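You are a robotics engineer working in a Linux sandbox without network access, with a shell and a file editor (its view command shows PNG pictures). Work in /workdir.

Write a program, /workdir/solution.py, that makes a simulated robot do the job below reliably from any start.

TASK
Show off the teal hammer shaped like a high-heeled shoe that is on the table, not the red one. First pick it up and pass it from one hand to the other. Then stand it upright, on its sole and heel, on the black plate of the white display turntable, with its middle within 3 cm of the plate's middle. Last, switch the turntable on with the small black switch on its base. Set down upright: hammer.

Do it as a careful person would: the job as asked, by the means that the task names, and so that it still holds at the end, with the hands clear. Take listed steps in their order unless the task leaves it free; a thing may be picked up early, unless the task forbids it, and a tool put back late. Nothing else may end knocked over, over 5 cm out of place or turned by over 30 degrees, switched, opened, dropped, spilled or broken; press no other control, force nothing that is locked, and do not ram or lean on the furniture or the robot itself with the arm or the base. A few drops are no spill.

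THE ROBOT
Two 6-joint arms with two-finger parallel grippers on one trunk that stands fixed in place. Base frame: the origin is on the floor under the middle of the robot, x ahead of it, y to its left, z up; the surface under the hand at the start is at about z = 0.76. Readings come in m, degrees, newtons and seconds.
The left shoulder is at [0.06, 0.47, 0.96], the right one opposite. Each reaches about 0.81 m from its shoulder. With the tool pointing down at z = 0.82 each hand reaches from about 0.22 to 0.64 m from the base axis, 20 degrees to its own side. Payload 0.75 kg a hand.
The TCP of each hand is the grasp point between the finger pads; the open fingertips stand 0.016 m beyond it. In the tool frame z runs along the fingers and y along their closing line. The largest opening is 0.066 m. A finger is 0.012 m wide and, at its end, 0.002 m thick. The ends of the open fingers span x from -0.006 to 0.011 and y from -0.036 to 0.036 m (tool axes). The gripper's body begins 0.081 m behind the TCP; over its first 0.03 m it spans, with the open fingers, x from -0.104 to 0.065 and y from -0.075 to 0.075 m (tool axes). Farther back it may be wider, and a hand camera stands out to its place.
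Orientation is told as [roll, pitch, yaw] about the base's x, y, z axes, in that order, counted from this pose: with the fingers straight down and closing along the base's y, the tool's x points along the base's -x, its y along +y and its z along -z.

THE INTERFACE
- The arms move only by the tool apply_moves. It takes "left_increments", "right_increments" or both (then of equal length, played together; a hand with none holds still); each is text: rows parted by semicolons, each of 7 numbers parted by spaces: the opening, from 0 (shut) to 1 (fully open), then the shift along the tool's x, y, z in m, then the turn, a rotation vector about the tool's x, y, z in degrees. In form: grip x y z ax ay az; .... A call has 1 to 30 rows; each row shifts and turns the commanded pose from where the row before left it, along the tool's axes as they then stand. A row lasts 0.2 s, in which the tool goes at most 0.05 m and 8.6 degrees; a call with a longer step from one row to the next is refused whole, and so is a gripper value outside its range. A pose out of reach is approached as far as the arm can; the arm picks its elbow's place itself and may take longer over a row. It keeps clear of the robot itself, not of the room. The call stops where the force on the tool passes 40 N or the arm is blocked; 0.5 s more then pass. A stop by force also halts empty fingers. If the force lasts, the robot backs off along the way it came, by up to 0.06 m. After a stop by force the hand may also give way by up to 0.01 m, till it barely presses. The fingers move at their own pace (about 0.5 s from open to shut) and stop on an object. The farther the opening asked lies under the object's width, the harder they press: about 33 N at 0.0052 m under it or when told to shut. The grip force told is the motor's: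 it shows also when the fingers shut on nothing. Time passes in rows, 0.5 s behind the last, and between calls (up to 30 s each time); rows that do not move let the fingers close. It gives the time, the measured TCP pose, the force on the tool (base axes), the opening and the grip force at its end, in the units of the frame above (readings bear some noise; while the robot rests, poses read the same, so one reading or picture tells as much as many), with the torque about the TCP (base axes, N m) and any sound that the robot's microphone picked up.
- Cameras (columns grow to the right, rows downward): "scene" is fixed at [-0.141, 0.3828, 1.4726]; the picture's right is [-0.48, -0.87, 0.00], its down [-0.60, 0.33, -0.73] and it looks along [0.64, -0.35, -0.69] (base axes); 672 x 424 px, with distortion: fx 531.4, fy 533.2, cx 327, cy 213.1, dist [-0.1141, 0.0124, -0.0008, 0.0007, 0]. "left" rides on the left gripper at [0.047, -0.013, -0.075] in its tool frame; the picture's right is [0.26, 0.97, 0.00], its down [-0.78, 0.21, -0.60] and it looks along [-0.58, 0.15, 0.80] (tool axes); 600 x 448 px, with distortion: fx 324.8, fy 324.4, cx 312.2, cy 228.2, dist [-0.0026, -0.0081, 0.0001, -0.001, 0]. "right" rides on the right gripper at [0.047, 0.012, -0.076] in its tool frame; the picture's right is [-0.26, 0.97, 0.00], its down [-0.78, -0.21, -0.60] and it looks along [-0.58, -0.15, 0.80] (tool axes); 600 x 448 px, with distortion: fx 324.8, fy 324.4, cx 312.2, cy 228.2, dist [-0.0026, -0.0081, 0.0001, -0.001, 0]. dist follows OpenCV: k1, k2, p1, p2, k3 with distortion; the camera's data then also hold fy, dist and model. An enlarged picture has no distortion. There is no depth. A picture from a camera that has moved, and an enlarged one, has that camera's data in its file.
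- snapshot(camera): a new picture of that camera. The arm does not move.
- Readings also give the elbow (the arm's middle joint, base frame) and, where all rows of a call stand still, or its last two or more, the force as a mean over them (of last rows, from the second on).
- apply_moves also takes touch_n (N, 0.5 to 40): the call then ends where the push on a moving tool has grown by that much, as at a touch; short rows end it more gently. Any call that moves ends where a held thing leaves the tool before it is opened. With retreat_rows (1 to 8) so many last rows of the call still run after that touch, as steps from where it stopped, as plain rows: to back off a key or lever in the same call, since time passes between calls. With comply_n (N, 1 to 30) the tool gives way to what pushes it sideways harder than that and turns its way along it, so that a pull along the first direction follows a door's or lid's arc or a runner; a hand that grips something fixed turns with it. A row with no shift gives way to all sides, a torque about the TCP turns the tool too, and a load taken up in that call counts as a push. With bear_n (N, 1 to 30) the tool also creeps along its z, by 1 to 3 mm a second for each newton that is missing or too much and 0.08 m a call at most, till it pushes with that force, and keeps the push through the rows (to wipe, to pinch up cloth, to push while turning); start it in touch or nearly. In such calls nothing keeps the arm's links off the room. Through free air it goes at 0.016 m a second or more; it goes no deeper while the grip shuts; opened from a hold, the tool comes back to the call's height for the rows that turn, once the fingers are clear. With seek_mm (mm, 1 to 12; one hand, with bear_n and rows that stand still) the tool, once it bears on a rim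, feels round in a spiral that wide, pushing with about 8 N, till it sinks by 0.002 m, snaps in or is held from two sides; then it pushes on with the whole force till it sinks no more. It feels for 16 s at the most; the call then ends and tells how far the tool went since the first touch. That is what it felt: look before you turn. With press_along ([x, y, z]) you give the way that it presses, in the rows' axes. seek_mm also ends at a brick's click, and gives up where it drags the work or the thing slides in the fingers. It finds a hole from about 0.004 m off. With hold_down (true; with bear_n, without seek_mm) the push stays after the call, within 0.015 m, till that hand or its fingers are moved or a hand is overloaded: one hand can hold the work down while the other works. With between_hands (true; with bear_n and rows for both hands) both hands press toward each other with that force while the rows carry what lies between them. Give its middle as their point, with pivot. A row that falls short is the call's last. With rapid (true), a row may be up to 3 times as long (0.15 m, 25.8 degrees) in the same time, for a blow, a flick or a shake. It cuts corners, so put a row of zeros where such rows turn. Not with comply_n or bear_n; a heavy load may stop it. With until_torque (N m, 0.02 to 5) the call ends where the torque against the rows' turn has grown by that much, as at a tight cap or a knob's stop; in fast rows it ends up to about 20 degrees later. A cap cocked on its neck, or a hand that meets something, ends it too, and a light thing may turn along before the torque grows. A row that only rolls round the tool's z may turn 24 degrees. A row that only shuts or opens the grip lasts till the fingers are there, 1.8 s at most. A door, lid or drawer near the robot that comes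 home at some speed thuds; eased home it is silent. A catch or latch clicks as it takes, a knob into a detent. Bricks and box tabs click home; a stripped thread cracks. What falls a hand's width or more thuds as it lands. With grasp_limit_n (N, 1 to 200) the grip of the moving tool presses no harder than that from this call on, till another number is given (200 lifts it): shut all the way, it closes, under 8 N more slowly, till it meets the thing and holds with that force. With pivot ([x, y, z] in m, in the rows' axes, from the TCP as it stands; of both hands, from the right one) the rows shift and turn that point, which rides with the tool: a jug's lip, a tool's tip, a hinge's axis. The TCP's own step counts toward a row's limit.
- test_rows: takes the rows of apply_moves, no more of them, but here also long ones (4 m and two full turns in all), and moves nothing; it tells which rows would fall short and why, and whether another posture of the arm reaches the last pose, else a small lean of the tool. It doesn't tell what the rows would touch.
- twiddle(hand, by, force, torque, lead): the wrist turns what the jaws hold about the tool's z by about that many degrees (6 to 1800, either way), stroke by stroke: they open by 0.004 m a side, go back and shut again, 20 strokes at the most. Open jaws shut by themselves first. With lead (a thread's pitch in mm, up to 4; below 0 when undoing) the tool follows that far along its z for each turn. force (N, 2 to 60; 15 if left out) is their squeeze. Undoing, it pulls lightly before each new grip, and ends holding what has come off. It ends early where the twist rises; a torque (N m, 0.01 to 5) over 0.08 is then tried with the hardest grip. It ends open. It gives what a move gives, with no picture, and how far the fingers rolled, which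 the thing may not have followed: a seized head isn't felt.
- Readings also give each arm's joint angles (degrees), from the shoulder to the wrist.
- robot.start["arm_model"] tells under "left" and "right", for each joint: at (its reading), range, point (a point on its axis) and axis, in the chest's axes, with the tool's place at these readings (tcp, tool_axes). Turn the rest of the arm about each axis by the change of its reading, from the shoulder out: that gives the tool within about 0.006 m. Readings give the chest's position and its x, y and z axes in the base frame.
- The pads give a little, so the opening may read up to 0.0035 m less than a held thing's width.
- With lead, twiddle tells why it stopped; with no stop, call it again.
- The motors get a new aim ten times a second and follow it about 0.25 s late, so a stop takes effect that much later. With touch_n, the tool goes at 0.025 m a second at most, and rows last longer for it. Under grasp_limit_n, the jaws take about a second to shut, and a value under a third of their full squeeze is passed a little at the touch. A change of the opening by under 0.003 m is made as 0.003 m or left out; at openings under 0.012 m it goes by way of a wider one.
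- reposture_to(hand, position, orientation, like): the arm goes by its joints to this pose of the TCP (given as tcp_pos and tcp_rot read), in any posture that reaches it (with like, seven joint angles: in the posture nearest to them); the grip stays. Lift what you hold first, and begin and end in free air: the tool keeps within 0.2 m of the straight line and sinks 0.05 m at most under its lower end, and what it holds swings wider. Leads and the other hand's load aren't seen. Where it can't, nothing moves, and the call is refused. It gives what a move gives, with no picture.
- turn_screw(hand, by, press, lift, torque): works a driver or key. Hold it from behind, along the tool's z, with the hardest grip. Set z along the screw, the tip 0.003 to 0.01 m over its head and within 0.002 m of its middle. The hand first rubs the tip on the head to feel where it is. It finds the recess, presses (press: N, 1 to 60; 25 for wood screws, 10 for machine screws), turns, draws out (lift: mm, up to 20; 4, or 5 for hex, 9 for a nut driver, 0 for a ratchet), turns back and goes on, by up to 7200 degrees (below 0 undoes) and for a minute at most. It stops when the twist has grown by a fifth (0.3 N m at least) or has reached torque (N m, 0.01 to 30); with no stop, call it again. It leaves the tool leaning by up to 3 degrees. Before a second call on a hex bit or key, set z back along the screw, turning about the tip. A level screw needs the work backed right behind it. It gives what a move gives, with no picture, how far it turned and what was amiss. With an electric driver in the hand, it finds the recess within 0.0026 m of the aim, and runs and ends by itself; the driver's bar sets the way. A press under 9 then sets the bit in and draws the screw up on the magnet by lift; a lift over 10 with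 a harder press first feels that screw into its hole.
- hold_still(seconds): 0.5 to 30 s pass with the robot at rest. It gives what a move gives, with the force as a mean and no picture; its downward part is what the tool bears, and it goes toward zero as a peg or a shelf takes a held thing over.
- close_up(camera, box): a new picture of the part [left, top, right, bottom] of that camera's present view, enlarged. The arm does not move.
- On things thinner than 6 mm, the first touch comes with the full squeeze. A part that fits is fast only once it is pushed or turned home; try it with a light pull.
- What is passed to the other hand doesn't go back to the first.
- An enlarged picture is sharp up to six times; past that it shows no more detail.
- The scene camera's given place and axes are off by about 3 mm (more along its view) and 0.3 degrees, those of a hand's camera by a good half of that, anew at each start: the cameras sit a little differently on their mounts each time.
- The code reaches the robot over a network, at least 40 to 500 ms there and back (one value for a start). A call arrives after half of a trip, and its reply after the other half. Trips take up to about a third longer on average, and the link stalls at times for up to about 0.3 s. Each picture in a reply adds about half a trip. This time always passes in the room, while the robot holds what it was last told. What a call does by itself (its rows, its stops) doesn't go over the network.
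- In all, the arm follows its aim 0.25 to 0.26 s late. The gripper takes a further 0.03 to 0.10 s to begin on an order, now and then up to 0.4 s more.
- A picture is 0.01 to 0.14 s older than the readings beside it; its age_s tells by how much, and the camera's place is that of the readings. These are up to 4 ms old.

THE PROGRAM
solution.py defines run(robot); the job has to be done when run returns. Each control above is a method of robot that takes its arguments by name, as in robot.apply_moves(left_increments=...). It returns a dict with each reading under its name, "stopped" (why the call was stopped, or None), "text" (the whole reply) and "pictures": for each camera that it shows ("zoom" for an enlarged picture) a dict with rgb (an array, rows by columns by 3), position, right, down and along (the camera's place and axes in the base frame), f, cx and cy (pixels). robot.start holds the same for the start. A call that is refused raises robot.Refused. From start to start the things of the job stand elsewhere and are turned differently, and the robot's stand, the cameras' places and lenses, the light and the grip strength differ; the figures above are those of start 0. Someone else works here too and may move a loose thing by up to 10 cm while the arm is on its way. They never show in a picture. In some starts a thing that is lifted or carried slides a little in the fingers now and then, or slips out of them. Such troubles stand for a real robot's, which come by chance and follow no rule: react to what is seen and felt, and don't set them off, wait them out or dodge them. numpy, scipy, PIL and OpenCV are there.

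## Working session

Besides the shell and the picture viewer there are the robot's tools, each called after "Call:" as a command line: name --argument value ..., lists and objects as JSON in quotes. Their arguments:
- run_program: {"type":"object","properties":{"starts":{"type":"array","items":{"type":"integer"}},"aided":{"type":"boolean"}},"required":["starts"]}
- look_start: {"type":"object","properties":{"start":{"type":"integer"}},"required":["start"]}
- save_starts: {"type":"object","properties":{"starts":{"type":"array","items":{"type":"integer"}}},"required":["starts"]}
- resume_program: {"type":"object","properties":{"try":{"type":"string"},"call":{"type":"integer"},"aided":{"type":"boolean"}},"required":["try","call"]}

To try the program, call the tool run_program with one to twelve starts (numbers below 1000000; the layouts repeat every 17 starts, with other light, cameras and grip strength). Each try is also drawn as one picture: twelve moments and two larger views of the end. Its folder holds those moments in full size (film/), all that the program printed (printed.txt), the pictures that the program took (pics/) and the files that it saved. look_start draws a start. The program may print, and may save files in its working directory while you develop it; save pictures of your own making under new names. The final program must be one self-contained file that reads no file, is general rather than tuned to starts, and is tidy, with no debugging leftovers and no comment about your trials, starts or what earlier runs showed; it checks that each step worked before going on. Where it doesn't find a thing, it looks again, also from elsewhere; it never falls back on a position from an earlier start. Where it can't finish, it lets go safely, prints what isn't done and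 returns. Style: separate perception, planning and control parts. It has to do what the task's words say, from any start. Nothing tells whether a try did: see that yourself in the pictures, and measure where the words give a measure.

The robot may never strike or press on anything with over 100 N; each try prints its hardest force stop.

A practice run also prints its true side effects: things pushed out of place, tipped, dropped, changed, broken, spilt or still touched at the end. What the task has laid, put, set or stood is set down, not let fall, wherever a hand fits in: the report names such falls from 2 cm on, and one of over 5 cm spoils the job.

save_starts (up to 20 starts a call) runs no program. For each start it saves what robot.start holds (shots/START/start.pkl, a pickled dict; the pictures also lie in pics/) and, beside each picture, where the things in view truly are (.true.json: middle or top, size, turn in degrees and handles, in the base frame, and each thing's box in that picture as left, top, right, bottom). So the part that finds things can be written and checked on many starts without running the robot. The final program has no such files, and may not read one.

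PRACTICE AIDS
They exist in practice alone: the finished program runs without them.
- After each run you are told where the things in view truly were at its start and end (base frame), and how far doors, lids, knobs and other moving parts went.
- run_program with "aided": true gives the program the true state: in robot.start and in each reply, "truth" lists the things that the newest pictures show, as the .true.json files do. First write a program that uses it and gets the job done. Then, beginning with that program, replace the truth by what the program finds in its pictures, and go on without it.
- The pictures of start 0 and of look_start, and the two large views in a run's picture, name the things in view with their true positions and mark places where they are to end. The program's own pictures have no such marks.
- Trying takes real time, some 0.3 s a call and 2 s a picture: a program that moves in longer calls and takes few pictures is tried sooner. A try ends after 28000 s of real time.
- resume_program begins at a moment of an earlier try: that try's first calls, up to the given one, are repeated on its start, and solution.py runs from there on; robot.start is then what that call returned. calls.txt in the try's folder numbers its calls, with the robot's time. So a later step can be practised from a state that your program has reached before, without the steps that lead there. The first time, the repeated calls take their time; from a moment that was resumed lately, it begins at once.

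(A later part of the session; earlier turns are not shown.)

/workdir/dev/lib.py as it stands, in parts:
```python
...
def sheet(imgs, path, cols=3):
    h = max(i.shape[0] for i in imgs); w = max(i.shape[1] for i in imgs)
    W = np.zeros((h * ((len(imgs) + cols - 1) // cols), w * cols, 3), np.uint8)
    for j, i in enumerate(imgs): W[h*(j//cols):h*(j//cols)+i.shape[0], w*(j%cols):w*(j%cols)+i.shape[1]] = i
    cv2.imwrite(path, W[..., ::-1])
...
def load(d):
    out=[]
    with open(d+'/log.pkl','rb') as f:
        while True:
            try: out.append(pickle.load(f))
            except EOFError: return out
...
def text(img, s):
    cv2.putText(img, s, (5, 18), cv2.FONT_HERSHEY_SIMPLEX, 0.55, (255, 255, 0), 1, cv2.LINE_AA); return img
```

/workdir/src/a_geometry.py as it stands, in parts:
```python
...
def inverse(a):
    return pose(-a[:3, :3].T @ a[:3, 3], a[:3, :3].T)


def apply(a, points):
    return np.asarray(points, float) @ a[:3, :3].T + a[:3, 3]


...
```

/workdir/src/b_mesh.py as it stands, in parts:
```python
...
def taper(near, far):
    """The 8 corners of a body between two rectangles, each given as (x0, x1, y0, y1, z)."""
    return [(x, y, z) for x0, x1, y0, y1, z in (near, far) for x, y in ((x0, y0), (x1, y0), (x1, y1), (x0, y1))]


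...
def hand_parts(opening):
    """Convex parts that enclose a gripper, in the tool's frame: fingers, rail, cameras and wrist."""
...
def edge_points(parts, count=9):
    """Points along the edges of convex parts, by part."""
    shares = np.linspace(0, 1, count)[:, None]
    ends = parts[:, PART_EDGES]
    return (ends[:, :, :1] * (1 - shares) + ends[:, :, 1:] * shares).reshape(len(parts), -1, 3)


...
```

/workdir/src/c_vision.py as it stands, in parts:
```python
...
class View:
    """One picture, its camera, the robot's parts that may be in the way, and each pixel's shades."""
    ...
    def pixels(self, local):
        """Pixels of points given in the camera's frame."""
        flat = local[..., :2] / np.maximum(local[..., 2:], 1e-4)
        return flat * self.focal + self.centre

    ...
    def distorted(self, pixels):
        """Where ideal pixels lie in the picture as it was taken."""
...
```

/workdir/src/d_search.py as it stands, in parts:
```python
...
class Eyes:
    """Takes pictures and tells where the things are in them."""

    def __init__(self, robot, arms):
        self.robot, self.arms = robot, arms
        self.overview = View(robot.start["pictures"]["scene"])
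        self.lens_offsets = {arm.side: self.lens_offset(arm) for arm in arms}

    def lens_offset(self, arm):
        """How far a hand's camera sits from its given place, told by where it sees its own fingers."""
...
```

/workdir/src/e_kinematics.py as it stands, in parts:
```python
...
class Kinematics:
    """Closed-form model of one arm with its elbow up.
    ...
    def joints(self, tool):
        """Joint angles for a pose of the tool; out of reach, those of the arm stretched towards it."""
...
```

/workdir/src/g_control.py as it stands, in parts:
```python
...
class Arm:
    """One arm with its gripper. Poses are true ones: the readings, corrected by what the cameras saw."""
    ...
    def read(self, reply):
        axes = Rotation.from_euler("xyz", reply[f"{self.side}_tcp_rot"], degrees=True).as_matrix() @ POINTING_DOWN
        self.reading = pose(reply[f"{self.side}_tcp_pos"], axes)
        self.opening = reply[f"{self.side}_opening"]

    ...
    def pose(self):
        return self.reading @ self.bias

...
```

```bash
cd /workdir && cat runs/010_start0/notes.txt | cut -c1-220
```

```text
  0   0.0 lens left [-1.7  1.4  1.2]
  0   0.0 lens right [ 2.5 -0.7 -1.3]
  2   0.0 FOUND tt ('[0.4763 0.0991 0.7616] [ -0.    0.  179.5]', [0.4564, 0.0992, 0.7821]) 
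  3   0.0    track tt m 0.95 sh 0.79 sp 6.9 d [-5.8 -0.7 -5.3] [-1.9 -1.4  3.7]
  3   0.0    bias right [-3.1  0.4 -3.9] [-1.9  1.4  3.7]
  4   0.0 red [ 0.4378 -0.2372  0.7616] [0.  0.1 0. ]
  6   0.0 FOUND shoe ('[0.3879 0.3359 0.7616] [ 0.   0.  -0.2]', [0.3889, 0.3359, 0.8001]) TRUE [0.384, 0.336, 0.798] yaw 0.0 tilt 0
  6   0.0   travel right [ 0.28  -0.282  1.04 ]
  7  11.0       move right 21 miss [-1.2  1.8 -1.9] [ 0.1  0.5 -0.2] op 0.066 F [8.9, 10.4, 6.2] 
  7  11.0 PICK left [-0.031   0.      0.0383] [ 0. 30.  0.] 0.066
  7  11.0   grip left 0.066 0.066
  7  11.0   travel left [0.397 0.336 0.869]
  8  15.7       move left 18 miss [-2.9  0.3  1.1] [ 0.1 -0.1 -0.1] op 0.066 F [-17.4, 4.6, 0.8] 
  9  15.7    track shoe m 0.03 sh 0.74 sp 18.3 d [-0.7  2.9  0.4] [ 0.6  0.1 -0. ] | belief [0.3889 0.3359 0.8001] -0.2 0.0 TRUE [0.344, 0.391, 0.798] yaw -24.0 tilt 0
  9  15.7 TROUBLE the shoe is no longer where it was
  9  15.7   grip left 0.066 0.066
 10  17.6       move left 1 miss [ 1.1 -0.3 -0.4] [0. 0. 0.] op 0.066 F [-16.9, 5.2, 0.3] 
 10  17.6   travel left [0.28  0.282 1.04 ]
 11  21.8       move left 16 miss [ 6.5 -1.  -4.7] [0.7 0.8 0.3] op 0.066 F [11.6, -8.3, 6.3] 
 12  21.8 FOUND tt ('[0.4754 0.099  0.7612] [ -0.    0.  179.7]', [0.4555, 0.0991, 0.7816]) 
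 13  21.8 FOUND shoe ('[0.3476 0.3905 0.762 ] [  0.3  -0.3 -23.9]', [0.3483, 0.39, 0.8005]) TRUE [0.344, 0.391, 0.798] yaw -24.0 tilt 0
 13  21.8 PICK left [-0.031   0.      0.0383] [ 0. 30.  0.] 0.066
 13  21.8   grip left 0.066 0.066
 13  21.8   travel left [0.355 0.387 0.87 ]
 14  28.3       move left 13 miss [-4.9 -4.2  5.4] [-0.9 -0.8 -0. ] op 0.066 F [-11.3, 3.3, 1.5] 
 15  28.3    track shoe m 0.98 sh 0.77 sp 2.9 d [-0.2  7.3 -2.5] [ 2.2 -0.2 -1.7] | belief [0.3483 0.39   0.8005] -23.9 0.4 TRUE [0.344, 0.391, 0.798] yaw -24.0 tilt 0
 15  28.3    bias left [-0.8 -3.6 -3.8] [ 2.6 -0.7 -0.5]
 16  30.6       move left 2 miss [ 4.5 -2.1  1.8] [-0.6 -0.3 -0.1] op 0.066 F [3.9, -1.6, 5.7] 
 17  31.7       move left 1 miss [ 0.4  1.4 -0.7] [ 0.1  0.1 -0.2] op 0.066 F [4.0, -2.1, 5.6] 
 18  31.7    track shoe m 0.98 sh 0.71 sp 1.3 d [ 0.4 -1.4 -0.1] [ 0.2 -0.2 -0.6] | belief [0.3483 0.39   0.8005] -23.9 0.4 TRUE [0.344, 0.391, 0.798] yaw -24.0 tilt 0
 18  31.7    bias left [ 0.  -2.4 -3.4] [ 3.1 -0.6 -0.8]
 19  33.9       move left 2 miss [1.2 1.7 1.7] [ 0.  -0.3  0.3] op 0.066 F [3.7, -1.5, 5.5] 
 20  33.9    track shoe m 0.98 sh 0.70 sp 0.8 d [ 0.  -0.5  0.1] [-0.1  0.2 -0.2] | belief [0.3483 0.39   0.8005] -23.9 0.4 TRUE [0.344, 0.391, 0.798] yaw -24.0 tilt 0
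 20  33.9    bias left [ 0.2 -2.1 -3.1] [ 3.1 -0.7 -1.1]
 21  36.0       move left 2 miss [ 0.3 -0.3 -0.6] [ 0.2 -0.   0.1] op 0.066 F [4.7, -0.5, 6.3] 
 22  36.0    track shoe m 0.92 sh 0.62 sp 0.6 d [ 0.  -0.2 -0.3] [ 0.2  0.2 -0.4] | belief [0.3483 0.39   0.8005] -23.9 0.4 TRUE [0.344, 0.391, 0.798] yaw -24.0 tilt 0
 22  36.0    bias left [ 0.4 -2.1 -3.2] [ 3.4 -0.9 -1.5]
 23  38.6       move left 2 miss [-1.   0.6 -0.9] [ 0.   0.1 -0.1] op 0.0233 F [0.6, 0.3, 7.6] 
 23  38.6   grip left 0.0 0.0233
 24  38.6    track shoe m 0.95 sh 0.39 sp 1.1 d [-0.1 -0.3  0.2] [ 0.4 -0.4 -0.5] | belief [0.3483 0.39   0.8005] -23.9 0.4 TRUE [0.343, 0.391, 0.798] yaw -24.0 tilt 0
 24  38.6    held left True [-0.0319  0.      0.037 ] [-0.4 30.2  0.7]
 25  41.8       move left 7 miss [ -4.3   1.8 -13.7] [0.9 2.3 0.1] op 0.0233 F [-2.0, 0.7, -13.1] 
 26  41.8    track shoe m 0.97 sh 0.40 sp 1.0 d [-0.3 -0.2  0.4] [ 0.3  0.  -0.3] | belief [0.344  0.3914 0.8761] -24.3 2.1 TRUE [0.339, 0.391, 0.874] yaw -25.0 tilt 2
 26  41.8    held left True [-0.0317  0.0002  0.0365] [-0.8 30.   0.8]
 26  41.8 PASS 0.94 [0.4819 0.1102 0.8423] [ 0.  0. 60.] [-0.0611  0.      0.0624] [  0. -36.   0.]
 26  41.8   travel left [0.466 0.083 0.879]
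 28  51.9       move left 20 miss [ 1.1 -0.4 20. ] [-0.  -2.  -0.3] op 0.0231 F [5.3, -3.2, 3.8] 
 29  51.9    track shoe m 0.86 sh 0.39 sp 1.3 d [-1.8  0.7 -1.3] [-0.1 -0.1  0.2] | belief [0.4836 0.1107 0.9014] 59.7 2.0 TRUE [0.484, 0.111, 0.903] yaw 59.0 tilt 3
 29  51.9    held left True [-0.0314 -0.0017  0.0377] [-0.7 30.   0.7]
 29  51.9    track tt m 0.51 sh 0.48 sp 9.7 d [-1.1  4.1 -9.5] [-0.2 -0.5  0.8]
 30  53.9       move left 1 miss [-2.7 -0.9 -4.4] [ 0.5  0.4 -0.2] op 0.0231 F [-23.9, 15.3, -2.5] 
 30  53.9   grip right 0.066 0.066
 30  53.9   travel right [0.426 0.015 0.965]
 31  58.1       move right 16 miss [-2.5 -5.4  6.8] [-0.2 -0.5 -0.3] op 0.066 F [-11.8, -14.9, -0.5] 
 32  58.1    track shoe m 0.97 sh 0.88 sp 5.8 d [-3.9 -3.5  5.3] [-2.4  2.1  0.7] | belief [0.4798 0.1102 0.8765] 59.8 0.7 TRUE [0.483, 0.109, 0.88] yaw 59.0 tilt 4
 32  58.1    bias right [3.6 1.8 5.2] [-0.9 -1.6  3.9]
 33  60.2       move right 2 miss [0.6 2.7 0.8] [ 0.6 -0.2  0.4] op 0.066 F [-15.1, -17.7, -3.7] 
 34  60.2    track shoe m 0.88 sh 0.89 sp 3.2 d [-0.6 -0.9 -1.2] [-0.6  0.5  0.2] | belief [0.4798 0.1102 0.8765] 59.8 0.7 TRUE [0.483, 0.109, 0.88] yaw 59.0 tilt 4
 34  60.2    bias right [3.3 2.3 5.3] [-0.6 -2.4  4. ]
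 35  62.3       move right 2 miss [ 0.5 -0.6 -0.3] [0.1 0.  0.3] op 0.066 F [-15.3, -19.6, -2.3] 
 36  62.3    track shoe m 0.84 sh 0.91 sp 4.2 d [ 0.4 -0.  -2.8] [-0.5  0.  -0.1] | belief [0.4798 0.1102 0.8765] 59.8 0.7 TRUE [0.483, 0.109, 0.88] yaw 59.0 tilt 4
 36  62.3    bias right [2.5 2.4 3.2] [-0.8 -2.8  4.1]
 37  64.4       move right 2 miss [ 2.5 -0.9  0.9] [-0.2 -0.1 -0.2] op 0.066 F [-15.7, -21.4, -1.9] 
 38  65.5       move right 1 miss [0.7 0.9 1. ] [-0.2 -0.1 -0.1] op 0.066 F [-11.4, -16.4, -0.4] 
 39  65.5    track shoe m 0.67 sh 0.86 sp 3.2 d [ 0.   0.9 -4.3] [-1.4  0.4  0.6] | belief [0.4798 0.1102 0.8765] 59.8 0.7 TRUE [0.483, 0.109, 0.88] yaw 59.0 tilt 4
 39  65.5    bias right [2.2 2.4 0. ] [-0.7 -4.2  4.8]
 40  67.6       move right 1 miss [-0.3  0.5 -0.8] [ 0.3  0.2 -0.4] op 0.066 F [-17.3, -24.2, -1.3] 
 41  69.7       move right 2 miss [ 0.4 -0.  -0.5] [-0.2 -0.3  0.4] op 0.0284 F [0.1, -0.4, 4.2] 
 41  69.7   grip right 0.0 0.0284
 42  71.3       move left 2 miss [ 2.1 -0.9 -0.6] [-0.3  0.   0.2] op 0.066 F [5.9, -3.3, 1.8] 
 42  71.3   grip left 0.066 0.066
 43  73.3       move left 5 miss [ -3.5   1.  -22.1] [0.7 2.  0.2] op 0.066 F [-2.3, -0.2, -8.5] 
 44  74.5       move right 1 miss [-0.9 -0.5 -3.1] [-0.2  0.2  0.1] op 0.0284 F [-8.6, -10.3, 0.4] 
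 45  74.5    track shoe m 0.42 sh 0.82 sp 4.8 d [-0.1  0.7 -0.9] [-0.5 -0.3  0.4] | belief [0.4788 0.1096 0.8731] 59.9 0.7 TRUE [0.483, 0.109, 0.876] yaw 59.0 tilt 4
 45  74.5    held right False [-0.0606  0.0001  0.0611] [ -0.1 -36.1   0. ]
 45  74.5   travel left [0.28  0.282 1.04 ]
 46  80.9       move left 23 miss [ 1.6  1.9 10.6] [-0.7 -1.5  0.3] op 0.066 F [11.4, -8.9, 5.8] 
 46  80.9 PUT right [0.4838 0.1089 0.8022] [ 0.  0. 50.]
 46  80.9   travel right [0.445 0.063 0.903]
 47  83.0       move right 6 miss [-1.1 -0.2 -3. ] [-0.2  0.4 -0.1] op 0.0284 F [-13.2, -20.3, -2.4] 
 48  83.0    track shoe m 0.52 sh 0.80 sp 4.7 d [ 0.3  1.2 -1.1] [-0.9 -0.1  0.3] | belief [0.4833 0.1093 0.8772] 49.9 0.4 TRUE [0.487, 0.108, 0.879] yaw 49.0 tilt 5
 48  83.0    held right False [-0.0606  0.0001  0.0611] [ -0.1 -36.1   0. ]
 48  83.0    track tt m 0.83 sh 0.31 sp 6.9 d [-1.5  6.5 -3.2] [ 1.5 -1.5  0.2]
 48  83.0    bias right [-0.1 -3.4 -3.5] [-0.8 -2.1  5. ]
 49  85.3       move right 2 miss [1.8 0.9 4. ] [ 0.2  0.  -0.1] op 0.0284 F [4.4, 6.3, 2.9] 
 50  86.5       move right 1 miss [0.9 0.2 0.1] [-0.  -0.   0.1] op 0.0284 F [4.7, 6.0, 4.3] 
 51  86.5    track shoe m 0.51 sh 0.73 sp 2.6 d [-0.6  1.7 12.1] [ 5.7 -4.9  0.2] | belief [0.4852 0.11   0.8608] 50.1 0.0 TRUE [0.485, 0.112, 0.86] yaw 49.0 tilt 2
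 51  86.5    held right False [-0.0606  0.0001  0.0611] [ -0.1 -36.1   0. ]
 51  86.5    track tt m 0.70 sh 0.29 sp 6.0 d [-1.4 -0.2 -0.8] [ 0.7 -0.6 -0.4]
 51  86.5    bias right [-3.  -4.7 -3. ] [-1.1 -1.2  4.7]
 52  88.5       move right 1 miss [-2.1 -2.  -5.4] [-0.7  0.1 -0. ] op 0.0286 F [8.5, 10.7, 0.6] 
 53  89.6       move right 1 miss [-2.6 -0.9 -5.5] [-0.4  0.2 -0.2] op 0.0284 F [-4.4, -4.2, 0.0] 
 54  90.8       move right 1 miss [-1.2  1.7 -1.1] [0.3 0.1 0.4] op 0.0284 F [-12.8, -18.1, -0.6] 
 54  90.8   lower right
 55  92.5       move right 4 miss [ 1.1  1.5 10.2] [ 0.5 -0.3  0.1] op 0.0284 F [-7.2, -11.3, 1.4] 
 55  92.5   bears at [0.4835 0.1132 0.8081] [ 0.4 -0.8 50.4]
 56  94.2       move right 2 miss [1.5 0.4 0.4] [-0.  -0.4  0.2] op 0.066 F [-5.3, -8.6, 2.6] 
 56  94.2   grip right 0.066 0.066
 57  96.1       move right 5 miss [  3.8  -0.4 -17. ] [-0.4  0.6 -0.3] op 0.066 F [12.8, 17.7, -4.1] 
 57  96.1   travel right [ 0.28  -0.282  1.04 ]
 58 100.7       move right 18 miss [-0.8  0.   9.9] [ 1.2 -0.6  0.1] op 0.066 F [10.9, 8.7, 3.5] 
 59 100.7 FOUND tt ('[0.4755 0.0989 0.7612] [  0.    0.  179.6]', [0.4556, 0.099, 0.7817]) 
 60 100.7 FOUND shoe ('[0.4845 0.1165 0.8022] [-0.2 -0.2 49.4]', [0.485, 0.1173, 0.8407]) TRUE [0.482, 0.116, 0.839] yaw 49.0 tilt 0
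 60 100.7 SWITCH True
 61 104.5       move left 2 miss [-1.5  1.   0. ] [-0.1 -0.1 -0.5] op 0.0 F [3.8, -5.2, 1.5] 
 61 104.5   grip left 0.0 0.0
 61 104.5   travel left [0.343 0.091 0.882]
 62 108.6       move left 15 miss [1.5 2.6 6.1] [ 0.1 -0.4  0.6] op 0.0 F [-7.2, 14.8, 1.8] 
 63 110.0       move left 2 miss [-1.3 -2.2  0.9] [-0.1 -0.4 -0.3] op 0.0 F [-5.6, 8.2, 3.1] 
 64 110.0    track tt m 0.99 sh 0.63 sp 2.8 d [ -0.3 -13.7  13.2] [-1.9 -4.1 -1.3]
 64 110.0    bias left [-1.9  6.6  4.9] [ 1.2  3.2 -1.7]
 65 112.0       move left 2 miss [ 1.7 -3.4  3.1] [-0.5  0.2 -0.3] op 0.0 F [0.6, -2.9, 6.2] 
 66 113.2       move left 1 miss [ 1.8 -0.5 -0.1] [-0.4 -0.3  0.3] op 0.0 F [1.2, -0.6, 4.2] 
 67 113.2    track tt m 0.98 sh 0.52 sp 1.9 d [-0.8 -2.2  1.2] [-0.9 -0.1 -0.4]
 67 113.2    bias left [-2.   7.4  6.4] [ 0.2  3.3 -1.6]
 68 115.1       move left 1 miss [-3.   0.3  1. ] [ 0.2 -0.1  0.1] op 0.0 F [0.3, -4.5, 5.6] 
 69 116.3       move left 1 miss [-1.5  3.  -3.2] [ 0.6  0.4 -0.2] op 0.0 F [-5.9, 7.4, 4.1] 
 70 117.4       move left 1 miss [-0.7  2.3 -3.3] [ 0.4  0.3 -0.2] op 0.0 F [-7.0, 12.0, 2.2] 
 71 118.7       move left 1 miss [ 0.3  0.5 -1.6] [ 0.1  0.2 -0.1] op 0.0 F [-6.2, 10.4, 1.1] 
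 72 119.8       move left 1 miss [ 1.9 -0.2  0.1] [-0.1 -0.2  0.3] op 0.0 F [-3.7, 5.4, 2.2] 
 73 121.0       move left 1 miss [ 2.2 -0.4  0.4] [-0.2 -0.3  0.4] op 0.0 F [2.1, -4.1, 1.8] 
 74 122.1       move left 1 miss [ 0.5 -1.3 -0.1] [ 0.1 -0.1 -0.3] op 0.0 F [3.5, -7.8, 0.5] 
 75 122.1    track tt m 0.97 sh 0.46 sp 1.4 d [ 0.4 -0.5 -0.6] [-0.3  0.4 -0.2]
 75 122.1    bias left [-1.5  7.5  6.2] [-0.1  2.9 -1.6]
 76 124.0       move left 1 miss [-2.  -2.   2.2] [-0.4 -0.2 -0.3] op 0.0 F [3.4, -7.4, 1.4] 
 77 125.1       move left 1 miss [-0.3  0.2  1.5] [-0.5 -0.   0.1] op 0.0 F [0.2, -0.6, 2.2] 
 78 126.3       move left 1 miss [-0.6  2.3  0.1] [0.1 0.4 0. ] op 0.0 F [-9.3, 14.0, 2.9] 
 79 127.5       move left 1 miss [ 0.7  0.8 -0.7] [0.4 0.1 0.2] op 0.0 F [-7.0, 16.0, 2.9] 
 80 130.2       move left 7 miss [  2.4   0.7 -17.1] [ 1.2  0.2 -0.1] op 0.0 F [4.8, -10.0, -6.6] 
 80 130.2   travel left [0.28  0.282 1.04 ]
 81 134.4       move left 15 miss [ 0.2 -2.8  7.8] [-0.8 -0.1 -0.2] op 0.0 F [9.4, -10.3, 4.7] 
 85 138.6 TURNS True
 86 138.6 FOUND shoe ('[0.4874 0.0884 0.8034] [  0.6  -0.3 -44.8]', [0.4878, 0.0875, 0.8419]) TRUE [0.485, 0.088, 0.839] yaw -44.0 tilt 0
 86 138.6 END
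```

View /workdir/runs/010_start0/film.png

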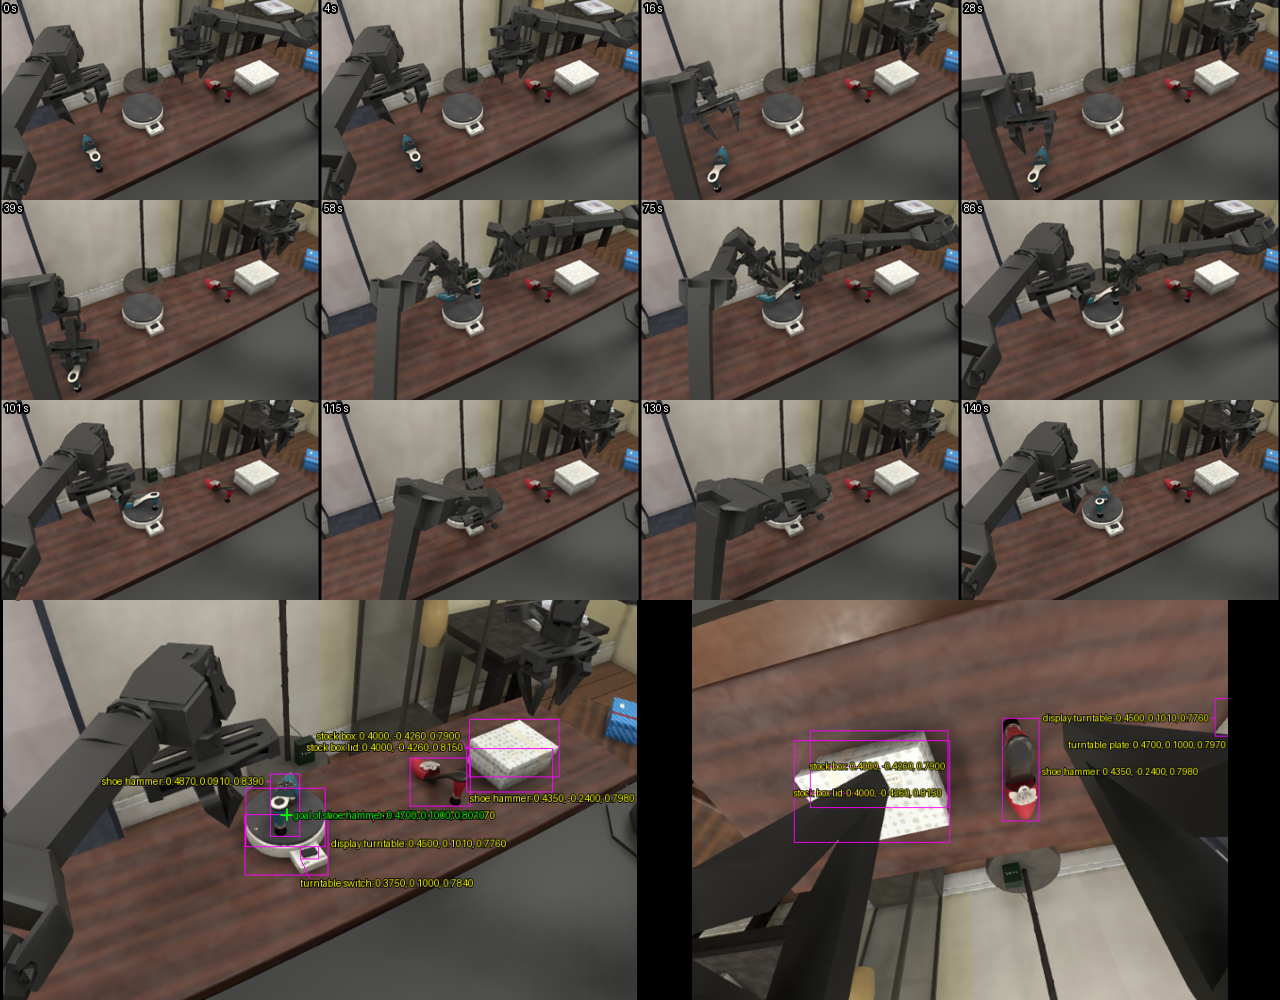

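```bash
cd /workdir && cat > dev/trs.py <<'E'
import sys,glob,cv2,numpy as np
sys.path.insert(0,'/workdir/dev')
from lib import sheet,text
d=sys.argv[1]; fs=[f for k in sys.argv[2:] for f in sorted(glob.glob(f'{d}/tr_*{k}*.jpg'))]
sheet([text(np.ascontiguousarray(cv2.imread(f)[...,::-1]),f.split('/')[-1]) for f in fs],'/workdir/dev/o.png',3)
E
python3 dev/trs.py runs/010_start0 022 024 029_tt 032 036 039 045 048_tt 075
```

```text
(no output)
```

View /workdir/dev/o.png

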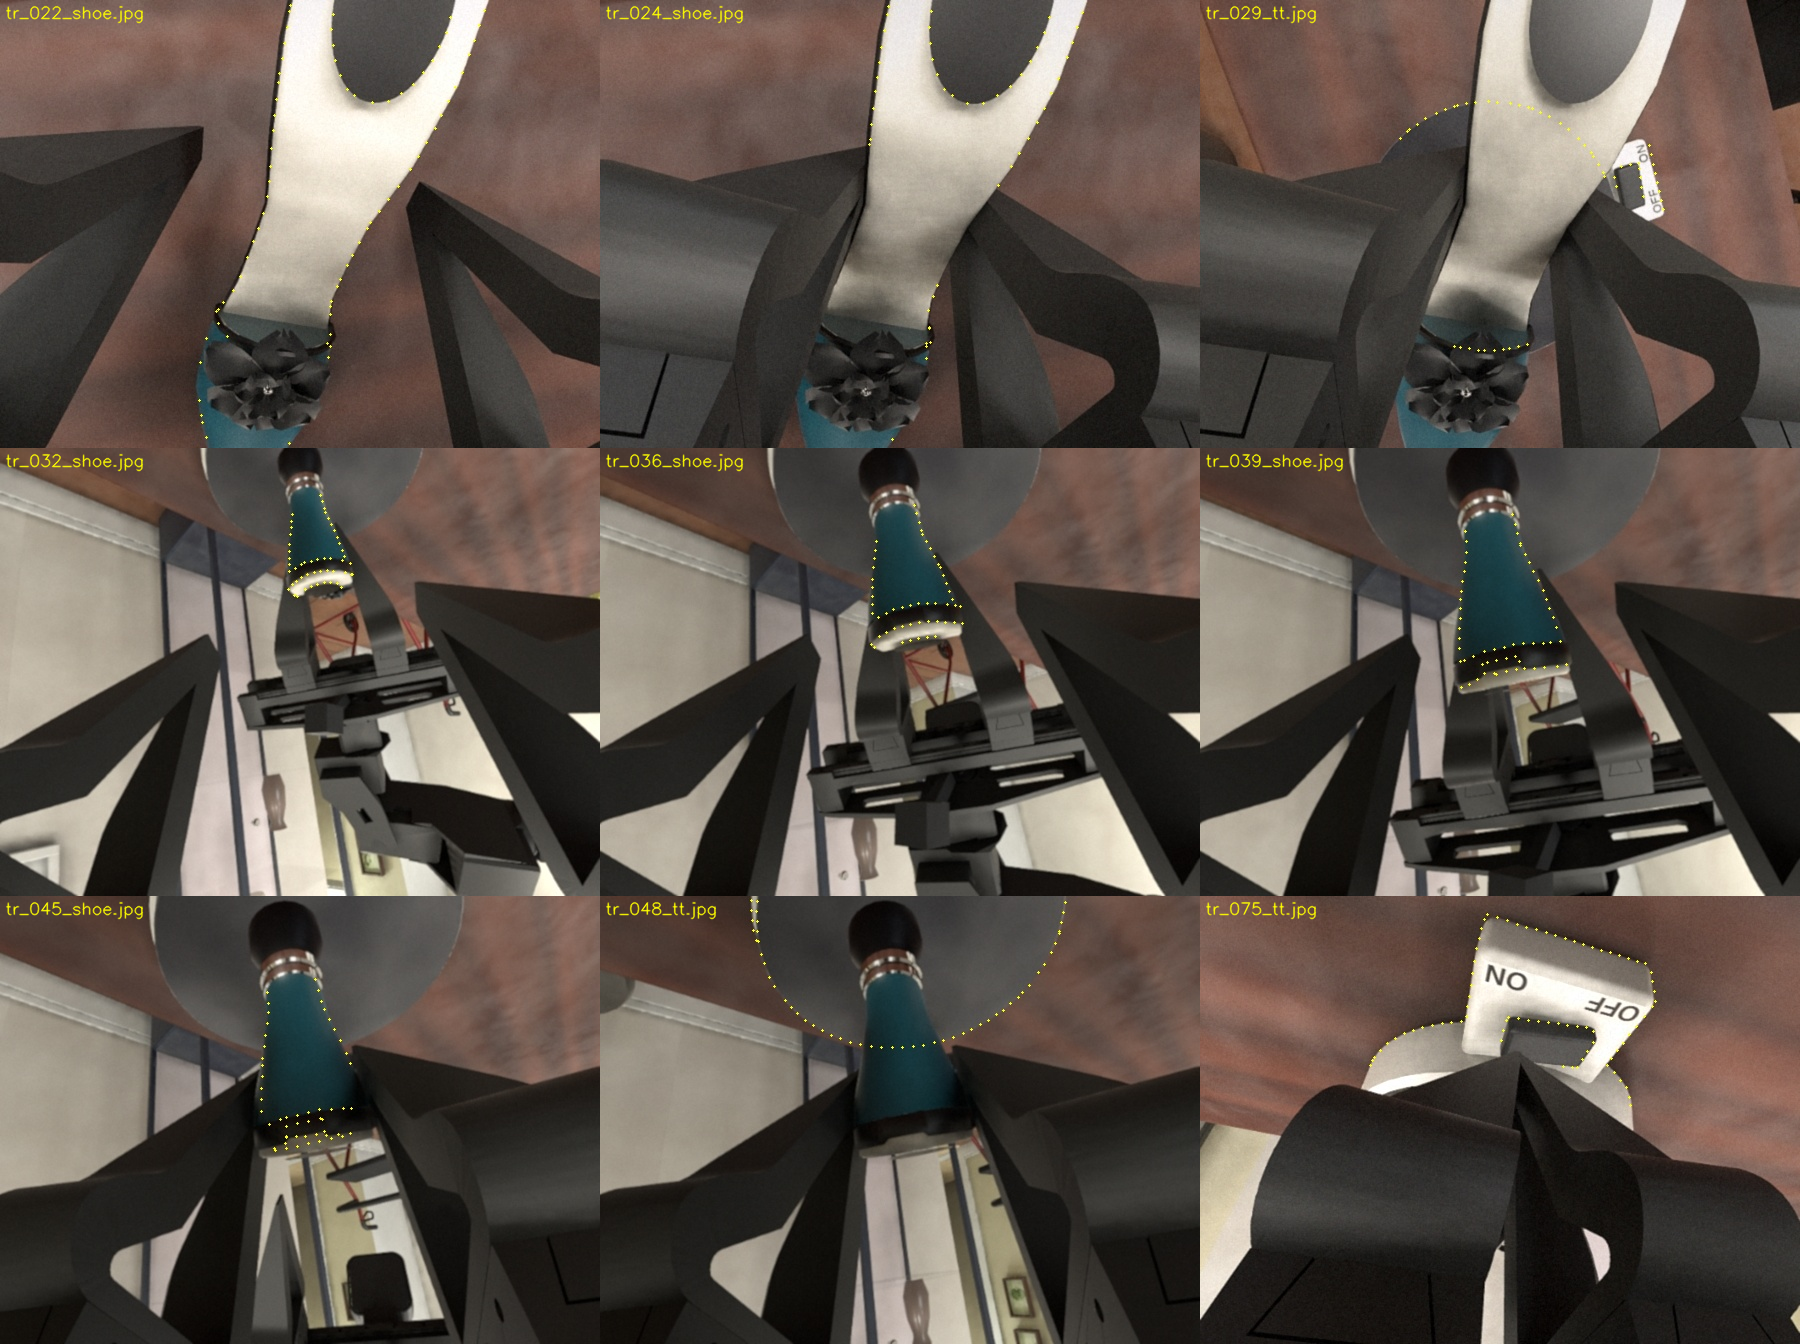

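```bash
cd /workdir && cat > dev/lag.py <<'E'
import sys; sys.path.insert(0,'/workdir/dev')
from lib import *
def series(d, side):
    log=load(d); st=log[0][3]; K=Kinematics(st,side); h=Arm.__new__(Arm); h.side=side; h.read(st); C=h.reading.copy()
    prev=K.joints(C); pc=prev; out=[]
    for tag,n,a,r in log[1:]:
        if n!='apply_moves' or side+'_increments' not in a: continue
        qs=[K.joints(C)]
        for row in a[side+'_increments'].split(';'):
            v=[float(x) for x in row.split()]; C=C@pose(v[1:4],v[4:]); qs.append(K.joints(C))
        h.read(r)
        if r['stopped']: C=h.reading.copy(); continue
        qc,qm=K.joints(C),K.joints(h.reading)
        out.append((qm-prev,qc-qm,h.opening,qs[-1]-qs[max(0,len(qs)-3)],r['time'])); prev=qm
    return out
if __name__=='__main__':
  np.set_printoptions(precision=2)
  for side in ('left','right'):
    for mv,lag,op,dq,t in series(sys.argv[1],side): print(side[0],'%5.1f'%t,'%.3f'%op,'moved',' '.join('%6.2f'%x for x in mv),' lag',' '.join('%5.2f%s'%(x,'+' if d>.1 and m>.1 else '-' if d<-.1 and m<-.1 else ' ') for x,d,m in zip(lag,dq,mv)))
E
python3 dev/lag.py runs/010_start0
```

```text
l  15.7 0.066 moved  12.61  44.84 -17.35  -8.15   0.97  15.18  lag  0.14+  0.62+ -0.80- -0.08-  0.27   0.04+
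l  17.6 0.066 moved   0.01   0.22  -0.38   0.01   0.16  -0.01  lag  0.14   0.40  -0.51  -0.08   0.19   0.05 
l  21.8 0.066 moved -22.61 -39.86  15.50   8.27  -3.43 -25.56  lag -0.28- -1.50-  0.65+ -0.15+ -0.19- -0.08-
l  28.3 0.066 moved  21.48  30.16  -0.62   2.44  -2.09  44.88  lag  0.43+  0.59+ -0.51-  0.37+  0.07-  0.40+
l  30.6 0.066 moved   0.09   3.23   3.04   3.00  -5.19  -0.39  lag  0.36   0.43+  0.44+  0.70+ -0.20- -0.09-
l  31.7 0.066 moved   0.04   0.04   0.89   0.55  -0.25  -0.23  lag  0.25   0.25   0.50+  0.46+ -0.22- -0.33-
l  33.9 0.066 moved  -0.06   0.82   3.56   0.37  -4.85  -0.80  lag -0.07   0.55+  0.53+  0.41+ -0.33- -0.29-
l  36.0 0.066 moved  -0.28   2.20   3.02   0.25  -4.79  -0.42  lag  0.05-  0.40+  0.65+  0.35+ -0.37- -0.00-
l  38.6 0.023 moved   0.01   0.06   0.21   0.08  -0.18   0.04  lag  0.04   0.34   0.43   0.27  -0.19  -0.04 
l  41.8 0.023 moved   0.03  -9.77  -2.69  -0.40  14.88   1.61  lag -0.03  -2.30-  0.00-  0.16   0.36+  0.19+
l  49.7 0.023 moved -13.39  24.26 -56.09 -32.73   2.75 -84.31  lag -0.10- -0.01+ -0.61- -0.51- -0.15  -0.17-
l  51.9 0.023 moved  -1.58   5.17  -1.61  -4.09  -6.56  -5.44  lag  0.09  -0.08+  0.49  -0.61- -0.36-  0.44 
l  53.9 0.023 moved   0.06   3.08  -0.97  -0.85   0.47   0.08  lag  0.37  -0.40+  0.31- -0.83- -0.38+  0.68 
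l  71.3 0.066 moved   0.13   0.42  -0.58  -0.30  -0.02   0.02  lag  0.23  -0.82   0.89  -0.52  -0.36   0.66 
l  73.3 0.066 moved   4.17  -2.17  -4.84   0.40   9.83  -1.29  lag  0.28+ -2.18- -0.98- -0.11+  0.72+  0.10-
l  80.9 0.066 moved -12.16 -58.80  55.69  33.72  -1.45  46.05  lag  0.10- -1.29-  0.57+ -0.06+ -0.28-  0.60+
l 104.5 0.000 moved  -0.05  -0.44   0.43  -0.00  -0.15   0.45  lag  0.15  -0.85   0.15  -0.06  -0.13   0.15 
l 108.6 0.000 moved -20.92  36.32 -11.08  26.09 -31.56 -36.98  lag -0.14- -0.05+  0.11-  0.00+ -0.83-  0.10-
l 110.0 0.000 moved   0.45   3.08  -0.06   0.95  -3.36  -0.61  lag  0.24+  0.04+  0.01  -0.51+ -0.64-  0.54-
l 112.0 0.000 moved   0.04   3.27   0.77   5.87  -6.39  -5.41  lag  0.04   0.11+  0.72+  0.31+ -0.70- -0.59-
l 113.2 0.000 moved  -0.05   0.14   0.70   1.20  -0.33  -1.78  lag -0.08   0.02   0.77+ -0.10+ -0.41   0.10-
l 115.1 0.000 moved   0.47   1.76   0.50   1.17  -2.60  -1.03  lag  0.32+  0.29+  0.48+ -0.26+ -0.79-  0.61-
l 116.3 0.000 moved   0.46   0.38   0.13  -0.36  -0.36   1.00  lag  0.27+  0.18+  0.04  -0.11- -0.80-  0.15+
l 117.4 0.000 moved   0.06   0.06  -0.06   0.11  -0.25  -0.21  lag  0.16   0.00  -0.32  -0.05+ -0.58  -0.11-
l 118.7 0.000 moved   0.02  -0.01  -0.36  -0.13   0.07   0.09  lag  0.03  -0.17  -0.31-  0.14  -0.43  -0.47 
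l 119.8 0.000 moved  -0.01   0.02  -0.29   0.40   0.23  -0.64  lag -0.09  -0.35  -0.02  -0.07+ -0.50+ -0.19-
l 121.0 0.000 moved  -0.01   0.01  -0.05   0.12   0.02  -0.25  lag -0.21  -0.54   0.32  -0.39  -0.60   0.35 
l 122.1 0.000 moved  -0.16  -0.02   0.08  -0.24  -0.09   0.80  lag -0.16- -0.71   0.57  -0.48- -0.61   0.09+
l 124.0 0.000 moved   0.25   0.04   0.30  -0.33  -1.12   0.06  lag  0.15+ -0.34   0.36  -0.59- -0.42-  0.31 
l 125.1 0.000 moved   0.37  -0.06   0.22  -0.06  -0.26  -0.13  lag  0.09+  0.08  -0.07  -0.63   0.03   0.65 
l 126.3 0.000 moved   0.15   0.14  -0.09  -0.64   0.45   0.95  lag -0.12   0.36+ -0.41  -0.02   0.03+  0.03+
l 127.5 0.000 moved  -0.12   0.50  -0.63   0.41   0.43  -0.36  lag -0.20-  0.15+ -0.12-  0.18+ -0.39  -0.22-
l 130.2 0.000 moved  -3.71  -9.34   0.23  -4.76  10.24   4.37  lag -0.41- -2.14- -0.01  -0.62-  0.54+  0.39+
l 134.4 0.000 moved  20.89 -37.44   9.56 -30.86  32.10  38.58  lag  0.38+ -1.56-  0.85+ -0.37-  0.05+  0.39+
r  11.0 0.066 moved -14.45 -54.74  67.71  -1.93 -13.34 -17.52  lag -0.15- -0.28- -0.08+ -0.39-  0.07- -0.30-
r  58.1 0.066 moved   9.20  40.12 -31.55   6.94 -46.62 -52.97  lag -0.14+  1.24+ -1.18-  0.68+ -0.07- -1.00-
r  60.2 0.066 moved  -0.06   7.72 -10.50   1.66   5.65  -1.61  lag -0.08   1.11+ -1.16- -0.14+  0.54+ -0.10-
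r  62.3 0.066 moved  -0.05   4.45  -4.22   0.03   1.01  -0.14  lag  0.10   1.20+ -1.47- -0.70   0.80+  0.68 
r  64.4 0.066 moved   0.34   5.34  -5.92  -1.49   1.06   1.60  lag  0.24+  1.04+ -0.95- -0.38-  0.35+  0.46+
r  65.5 0.066 moved   0.24   0.08  -0.17  -0.12   0.08   0.21  lag  0.17+  0.72  -0.10   0.01  -0.28   0.10 
r  67.6 0.066 moved   0.03   1.16  -1.65  -0.01   1.62  -0.16  lag  0.13   0.71+ -0.30- -0.04   0.05+ -0.40-
r  69.7 0.028 moved   0.00   0.13  -0.16  -0.14   0.09  -0.42  lag  0.13   0.58  -0.14   0.10  -0.04   0.01 
r  74.5 0.028 moved   0.03   0.13   0.25   0.04  -0.07  -0.05  lag  0.10   0.46  -0.39   0.06   0.03   0.06 
r  83.0 0.028 moved   2.77   0.54  -2.01  -9.65   1.79  17.06  lag  0.04+  0.26  -0.47- -0.02- -0.10+ -0.12+
r  85.3 0.028 moved   0.48  -0.05   4.47  -1.31  -6.96   1.37  lag  0.16+  0.15   0.50+ -0.32- -0.85-  0.14+
r  86.5 0.028 moved   0.05   0.03   0.68  -0.17  -0.62  -0.04  lag  0.23   0.02   0.77+ -0.47- -0.96-  0.45 
r  88.5 0.029 moved   0.47  -0.03   4.38  -2.02  -4.48   2.57  lag  0.07+  0.02  -0.08+  0.08- -0.75-  0.04+
r  89.6 0.028 moved   0.06   0.05  -0.02   0.12  -0.21   0.22  lag -0.15  -0.13  -0.74   0.59+ -0.39  -0.69 
r  90.8 0.028 moved  -0.18  -0.01  -0.64   1.12  -0.05  -1.29  lag -0.19- -0.25  -0.79- -0.02+  0.02  -0.10-
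r  92.5 0.028 moved  -0.04   0.11  -0.01   0.09  -0.71  -0.06  lag -0.15   0.45+ -0.31  -0.33  -0.54-  0.23 
r  94.2 0.066 moved  -0.05   0.14  -0.24  -0.26  -0.11  -0.15  lag -0.10   0.31  -0.07  -0.07  -0.43   0.37 
r  96.1 0.066 moved   0.12 -12.81  13.85  -0.15  -0.29   0.65  lag  0.29+ -1.55-  0.16+ -0.32   0.51   0.41+
r 100.7 0.066 moved -14.53 -46.88  30.81   7.66  51.18  30.56  lag  0.43- -0.33-  0.45+ -0.30+  0.21+  0.55+
```

```bash
cd /workdir && cat > /tmp/t.py <<'E'
exec(open('/workdir/dev/lib.py').read())
log=load('runs/010_start0'); arms={s:Arm.__new__(Arm) for s in ('left','right')}
for s in arms: arms[s].side=s
lens={'left':np.array([-1.7,1.4,1.2])/1000,'right':np.array([2.5,-.7,-1.3])/1000}
ims=[]
for i,(tag,n,a,r) in enumerate(log):
    if 'left_tcp_pos' in r:
        for s in arms: arms[s].read(r)
    if i in (22,24,45,75):
        s=a['camera']; h=arms[s]; v=View(r['pictures'][s], h.reading@pose(lens[s])@inverse(h.reading)); im=np.clip(v.rgb*1.6,0,255).astype(np.uint8)
        car=np.array(taper((-22,33,8,50,-81),(-18,29,8,45,-52)))/1000+[0,h.opening/2,0]
        for col,parts in (((255,255,0),hand_parts(h.opening)[:2]),((0,255,255),np.array([car,car*[1,-1,1]]))):
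          for p in edge_points(apply(inverse(v.pose)@h.reading,parts),60).reshape(-1,3):
            if p[2]>.004:
                q=v.distorted(v.pixels(p)); cv2.circle(im,(int(q[0]),int(q[1])),1,col,-1)
        ims.append(im)
sheet(ims,'dev/o.png',2)
E
python3 /tmp/t.py; sed -n 1,200p dev/fitshoe.py
```

```text
import sys; sys.path.insert(0,'/workdir/dev')
from lib import *
import pickle
from scipy.optimize import least_squares
P0=dict(
 sx=np.array([-84,-80,-72,-62,-52,-42,-31,-20,-10,0,10,20,31,42,53,64,75,84.]),
 sw=np.array([5,11,14.5,14.8,14.2,13,12,12.6,14.3,16.5,19.5,22,23,22.5,19.5,15,9,2.5]),
 sz=np.array([75.5,75,73.5,71.5,68,62,52,40,28,17,10,7,6,6,6.5,7.5,9,11.]),
 th=np.array([5.]),
 vx=np.array([13,20,31,42,53,64,75,81.]), vh=np.array([22,23,22,20,17,13,7,2.]),
 hr=np.array([10,11,11,9,8.5,9,10.5,13.5]), hz=np.array([0,2,12,15,22,35,50,68.]), hx=np.array([-70.,-69]),
 fl=np.array([24,33,20,10.]), ov=np.array([-64.6,73,8.8,1.4,12]))
def build(P):
    x,w,z=P['sx'],P['sw'],P['sz']
    slope=np.gradient(z,x); n=np.stack([-slope,np.ones_like(x)],1)/np.hypot(slope,1)[:,None]
    t=P['th'][0]
    rings=[[(a,b,c),(a,-b,c),(a-t*m[0],-b,c-t*m[1]),(a-t*m[0],b,c-t*m[1])] for a,b,c,m in zip(x,w,z,n)]
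    sole=loft(np.array(rings)/1000,[WHITE,DARK,DARK,DARK])
    ang=np.linspace(0,np.pi,9)
    vamp=loft(np.array([[(a,(np.interp(a,x,w)+0.4)*np.cos(q),np.interp(a,x,z)+0.1+h*np.sin(q)) for q in ang] for a,h in zip(P['vx'],P['vh'])])/1000,TEAL,closed=False)
    ang=np.arange(12)*np.pi/6
    rings=np.array([[(np.interp(h,[0,70],P['hx'])+r*np.cos(q),r*np.sin(q),h) for q in ang] for r,h in zip(P['hr'],P['hz'])])
    rings[-1,:,2]=np.interp(rings[-1,:,0],x,z)-t+0.5
    heel=loft(rings/1000,np.array([DARK,DARK,DARK,OTHER,TEAL,TEAL,TEAL])[:,None])
    f=P['fl']; flower=lathe([(0,-0.004),(f[2]/1000,0),(0,0.003)],OTHER,10,pose((f[0]/1000,0,f[1]/1000),(0,f[3],0)))
    o=P['ov']; oval=lathe([(o[2]/1000,0),(0,0.0002)],DARK,16,pose((o[0]/1000,0,o[1]/1000),(0,o[4],0)),o[3])
    return sole,vamp,heel,flower,oval
keys=['sw','sz','th','vh','hr','hx','ov','vx','hz','sx']
sig=dict(sw=3,sz=6,th=1,vh=4,hr=2,hx=2,ov=np.array([2,1,2,.2,5]),vx=np.array([3]+[.01]*6+[3]),hz=np.array([.01]*4+[3,.01,.01,.01]),sx=np.array([.3]+[1.5]*16+[.3]))
def pack(P): return np.concatenate([P[k] for k in keys])
def unpack(v):
    P=dict(P0);i=0
    for k in keys: P[k]=v[i:i+len(P0[k])]; i+=len(P0[k])
    return P
def verts(P): return np.concatenate([p[0] for p in build(P)])
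def fit(views,Ts,psig,P=P0):
    v=pack(P);v0=pack(P0);S=np.concatenate([np.broadcast_to(sig[k],P0[k].shape) for k in keys]); nv=len(v)
    d=np.zeros((len(views),6))
    for reach in [14,10,8,6,5,4,3,3,3]:
        mesh=Mesh(*build(unpack(v)));V0=mesh.vertices
        dV=np.stack([(verts(unpack(v+1e-3*e))-V0)/1e-3 for e in np.eye(nv)],-1)
        data=[]
        for w,T,dd in zip(views,Ts,d):
            C=inverse(w.pose)@T@pose(dd[:3],dd[3:]); o=outline(mesh,C,w,500); px=w.pixels(apply(C,o.points))
            off,pk=find_borders(w,px,o,reach); g=pk>0.12
            data.append((o.points[g],(dV[o.edges[:,0]]*(1-o.shares[...,None])+dV[o.edges[:,1]]*o.shares[...,None])[g],(px+off[:,None]*o.normals)[g],o.normals[g]))
        def res(u):
            r=[]
            for k,(w,T,(pts,J,tg,nn)) in enumerate(zip(views,Ts,data)):
                dd=u[nv+6*k:nv+6*k+6]; C=inverse(w.pose)@T@pose(dd[:3],dd[3:])
                e=np.sum((w.pixels(apply(C,pts+J@(u[:nv]-v)))-tg)*nn,1); s=reach/3
                r.append(0.5*np.sign(e)*s*np.sqrt(np.log1p((e/s)**2))); r.append(dd/psig[k])
            Q=unpack(u[:nv]); sl=np.arctan2(np.diff(Q['sz']),np.diff(Q['sx']))
            r+= [(u[:nv]-v0)/S, np.diff(sl)/0.15, np.diff(Q['vh'],2)/2, [(Q['sz'][0]-75.8)/.3]]
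            return np.concatenate(r)
        s=least_squares(res,np.concatenate([v,d.ravel()]),x_scale=np.concatenate([np.ones(nv),np.tile([1e-3]*3+[1]*3,len(views))]),max_nfev=6)
        v=s.x[:nv];d=s.x[nv:].reshape(-1,6); print(reach,round(s.cost,1),sum(len(x[0]) for x in data))
    return unpack(v),d
if __name__=='__main__':
    views=[];Ts=[]
    for i in [8,0,10,15,6,16]:
        t,p=pickle.load(open(f'runs/003_start{i}/zooms.pkl','rb'))['shoe hammer']
        views.append(View(p));Ts.append(pose((*t['centre'][:2],0.76)))
    P,d=fit(views,Ts,[np.array([.004,.004,.004,.3,.3,.3])]*6)
    np.set_printoptions(precision=1)
    for k in P: print(k,P[k])
    print(d*[1000,1000,1000,1,1,1])
    pickle.dump(P,open('dev/P.pkl','wb'))
    m=Mesh(*build(P))
    sheet([draw(w,m,T@pose(dd[:3],dd[3:]))[:,130:560] for w,T,dd in zip(views,Ts,d)],'dev/fit.png')
```

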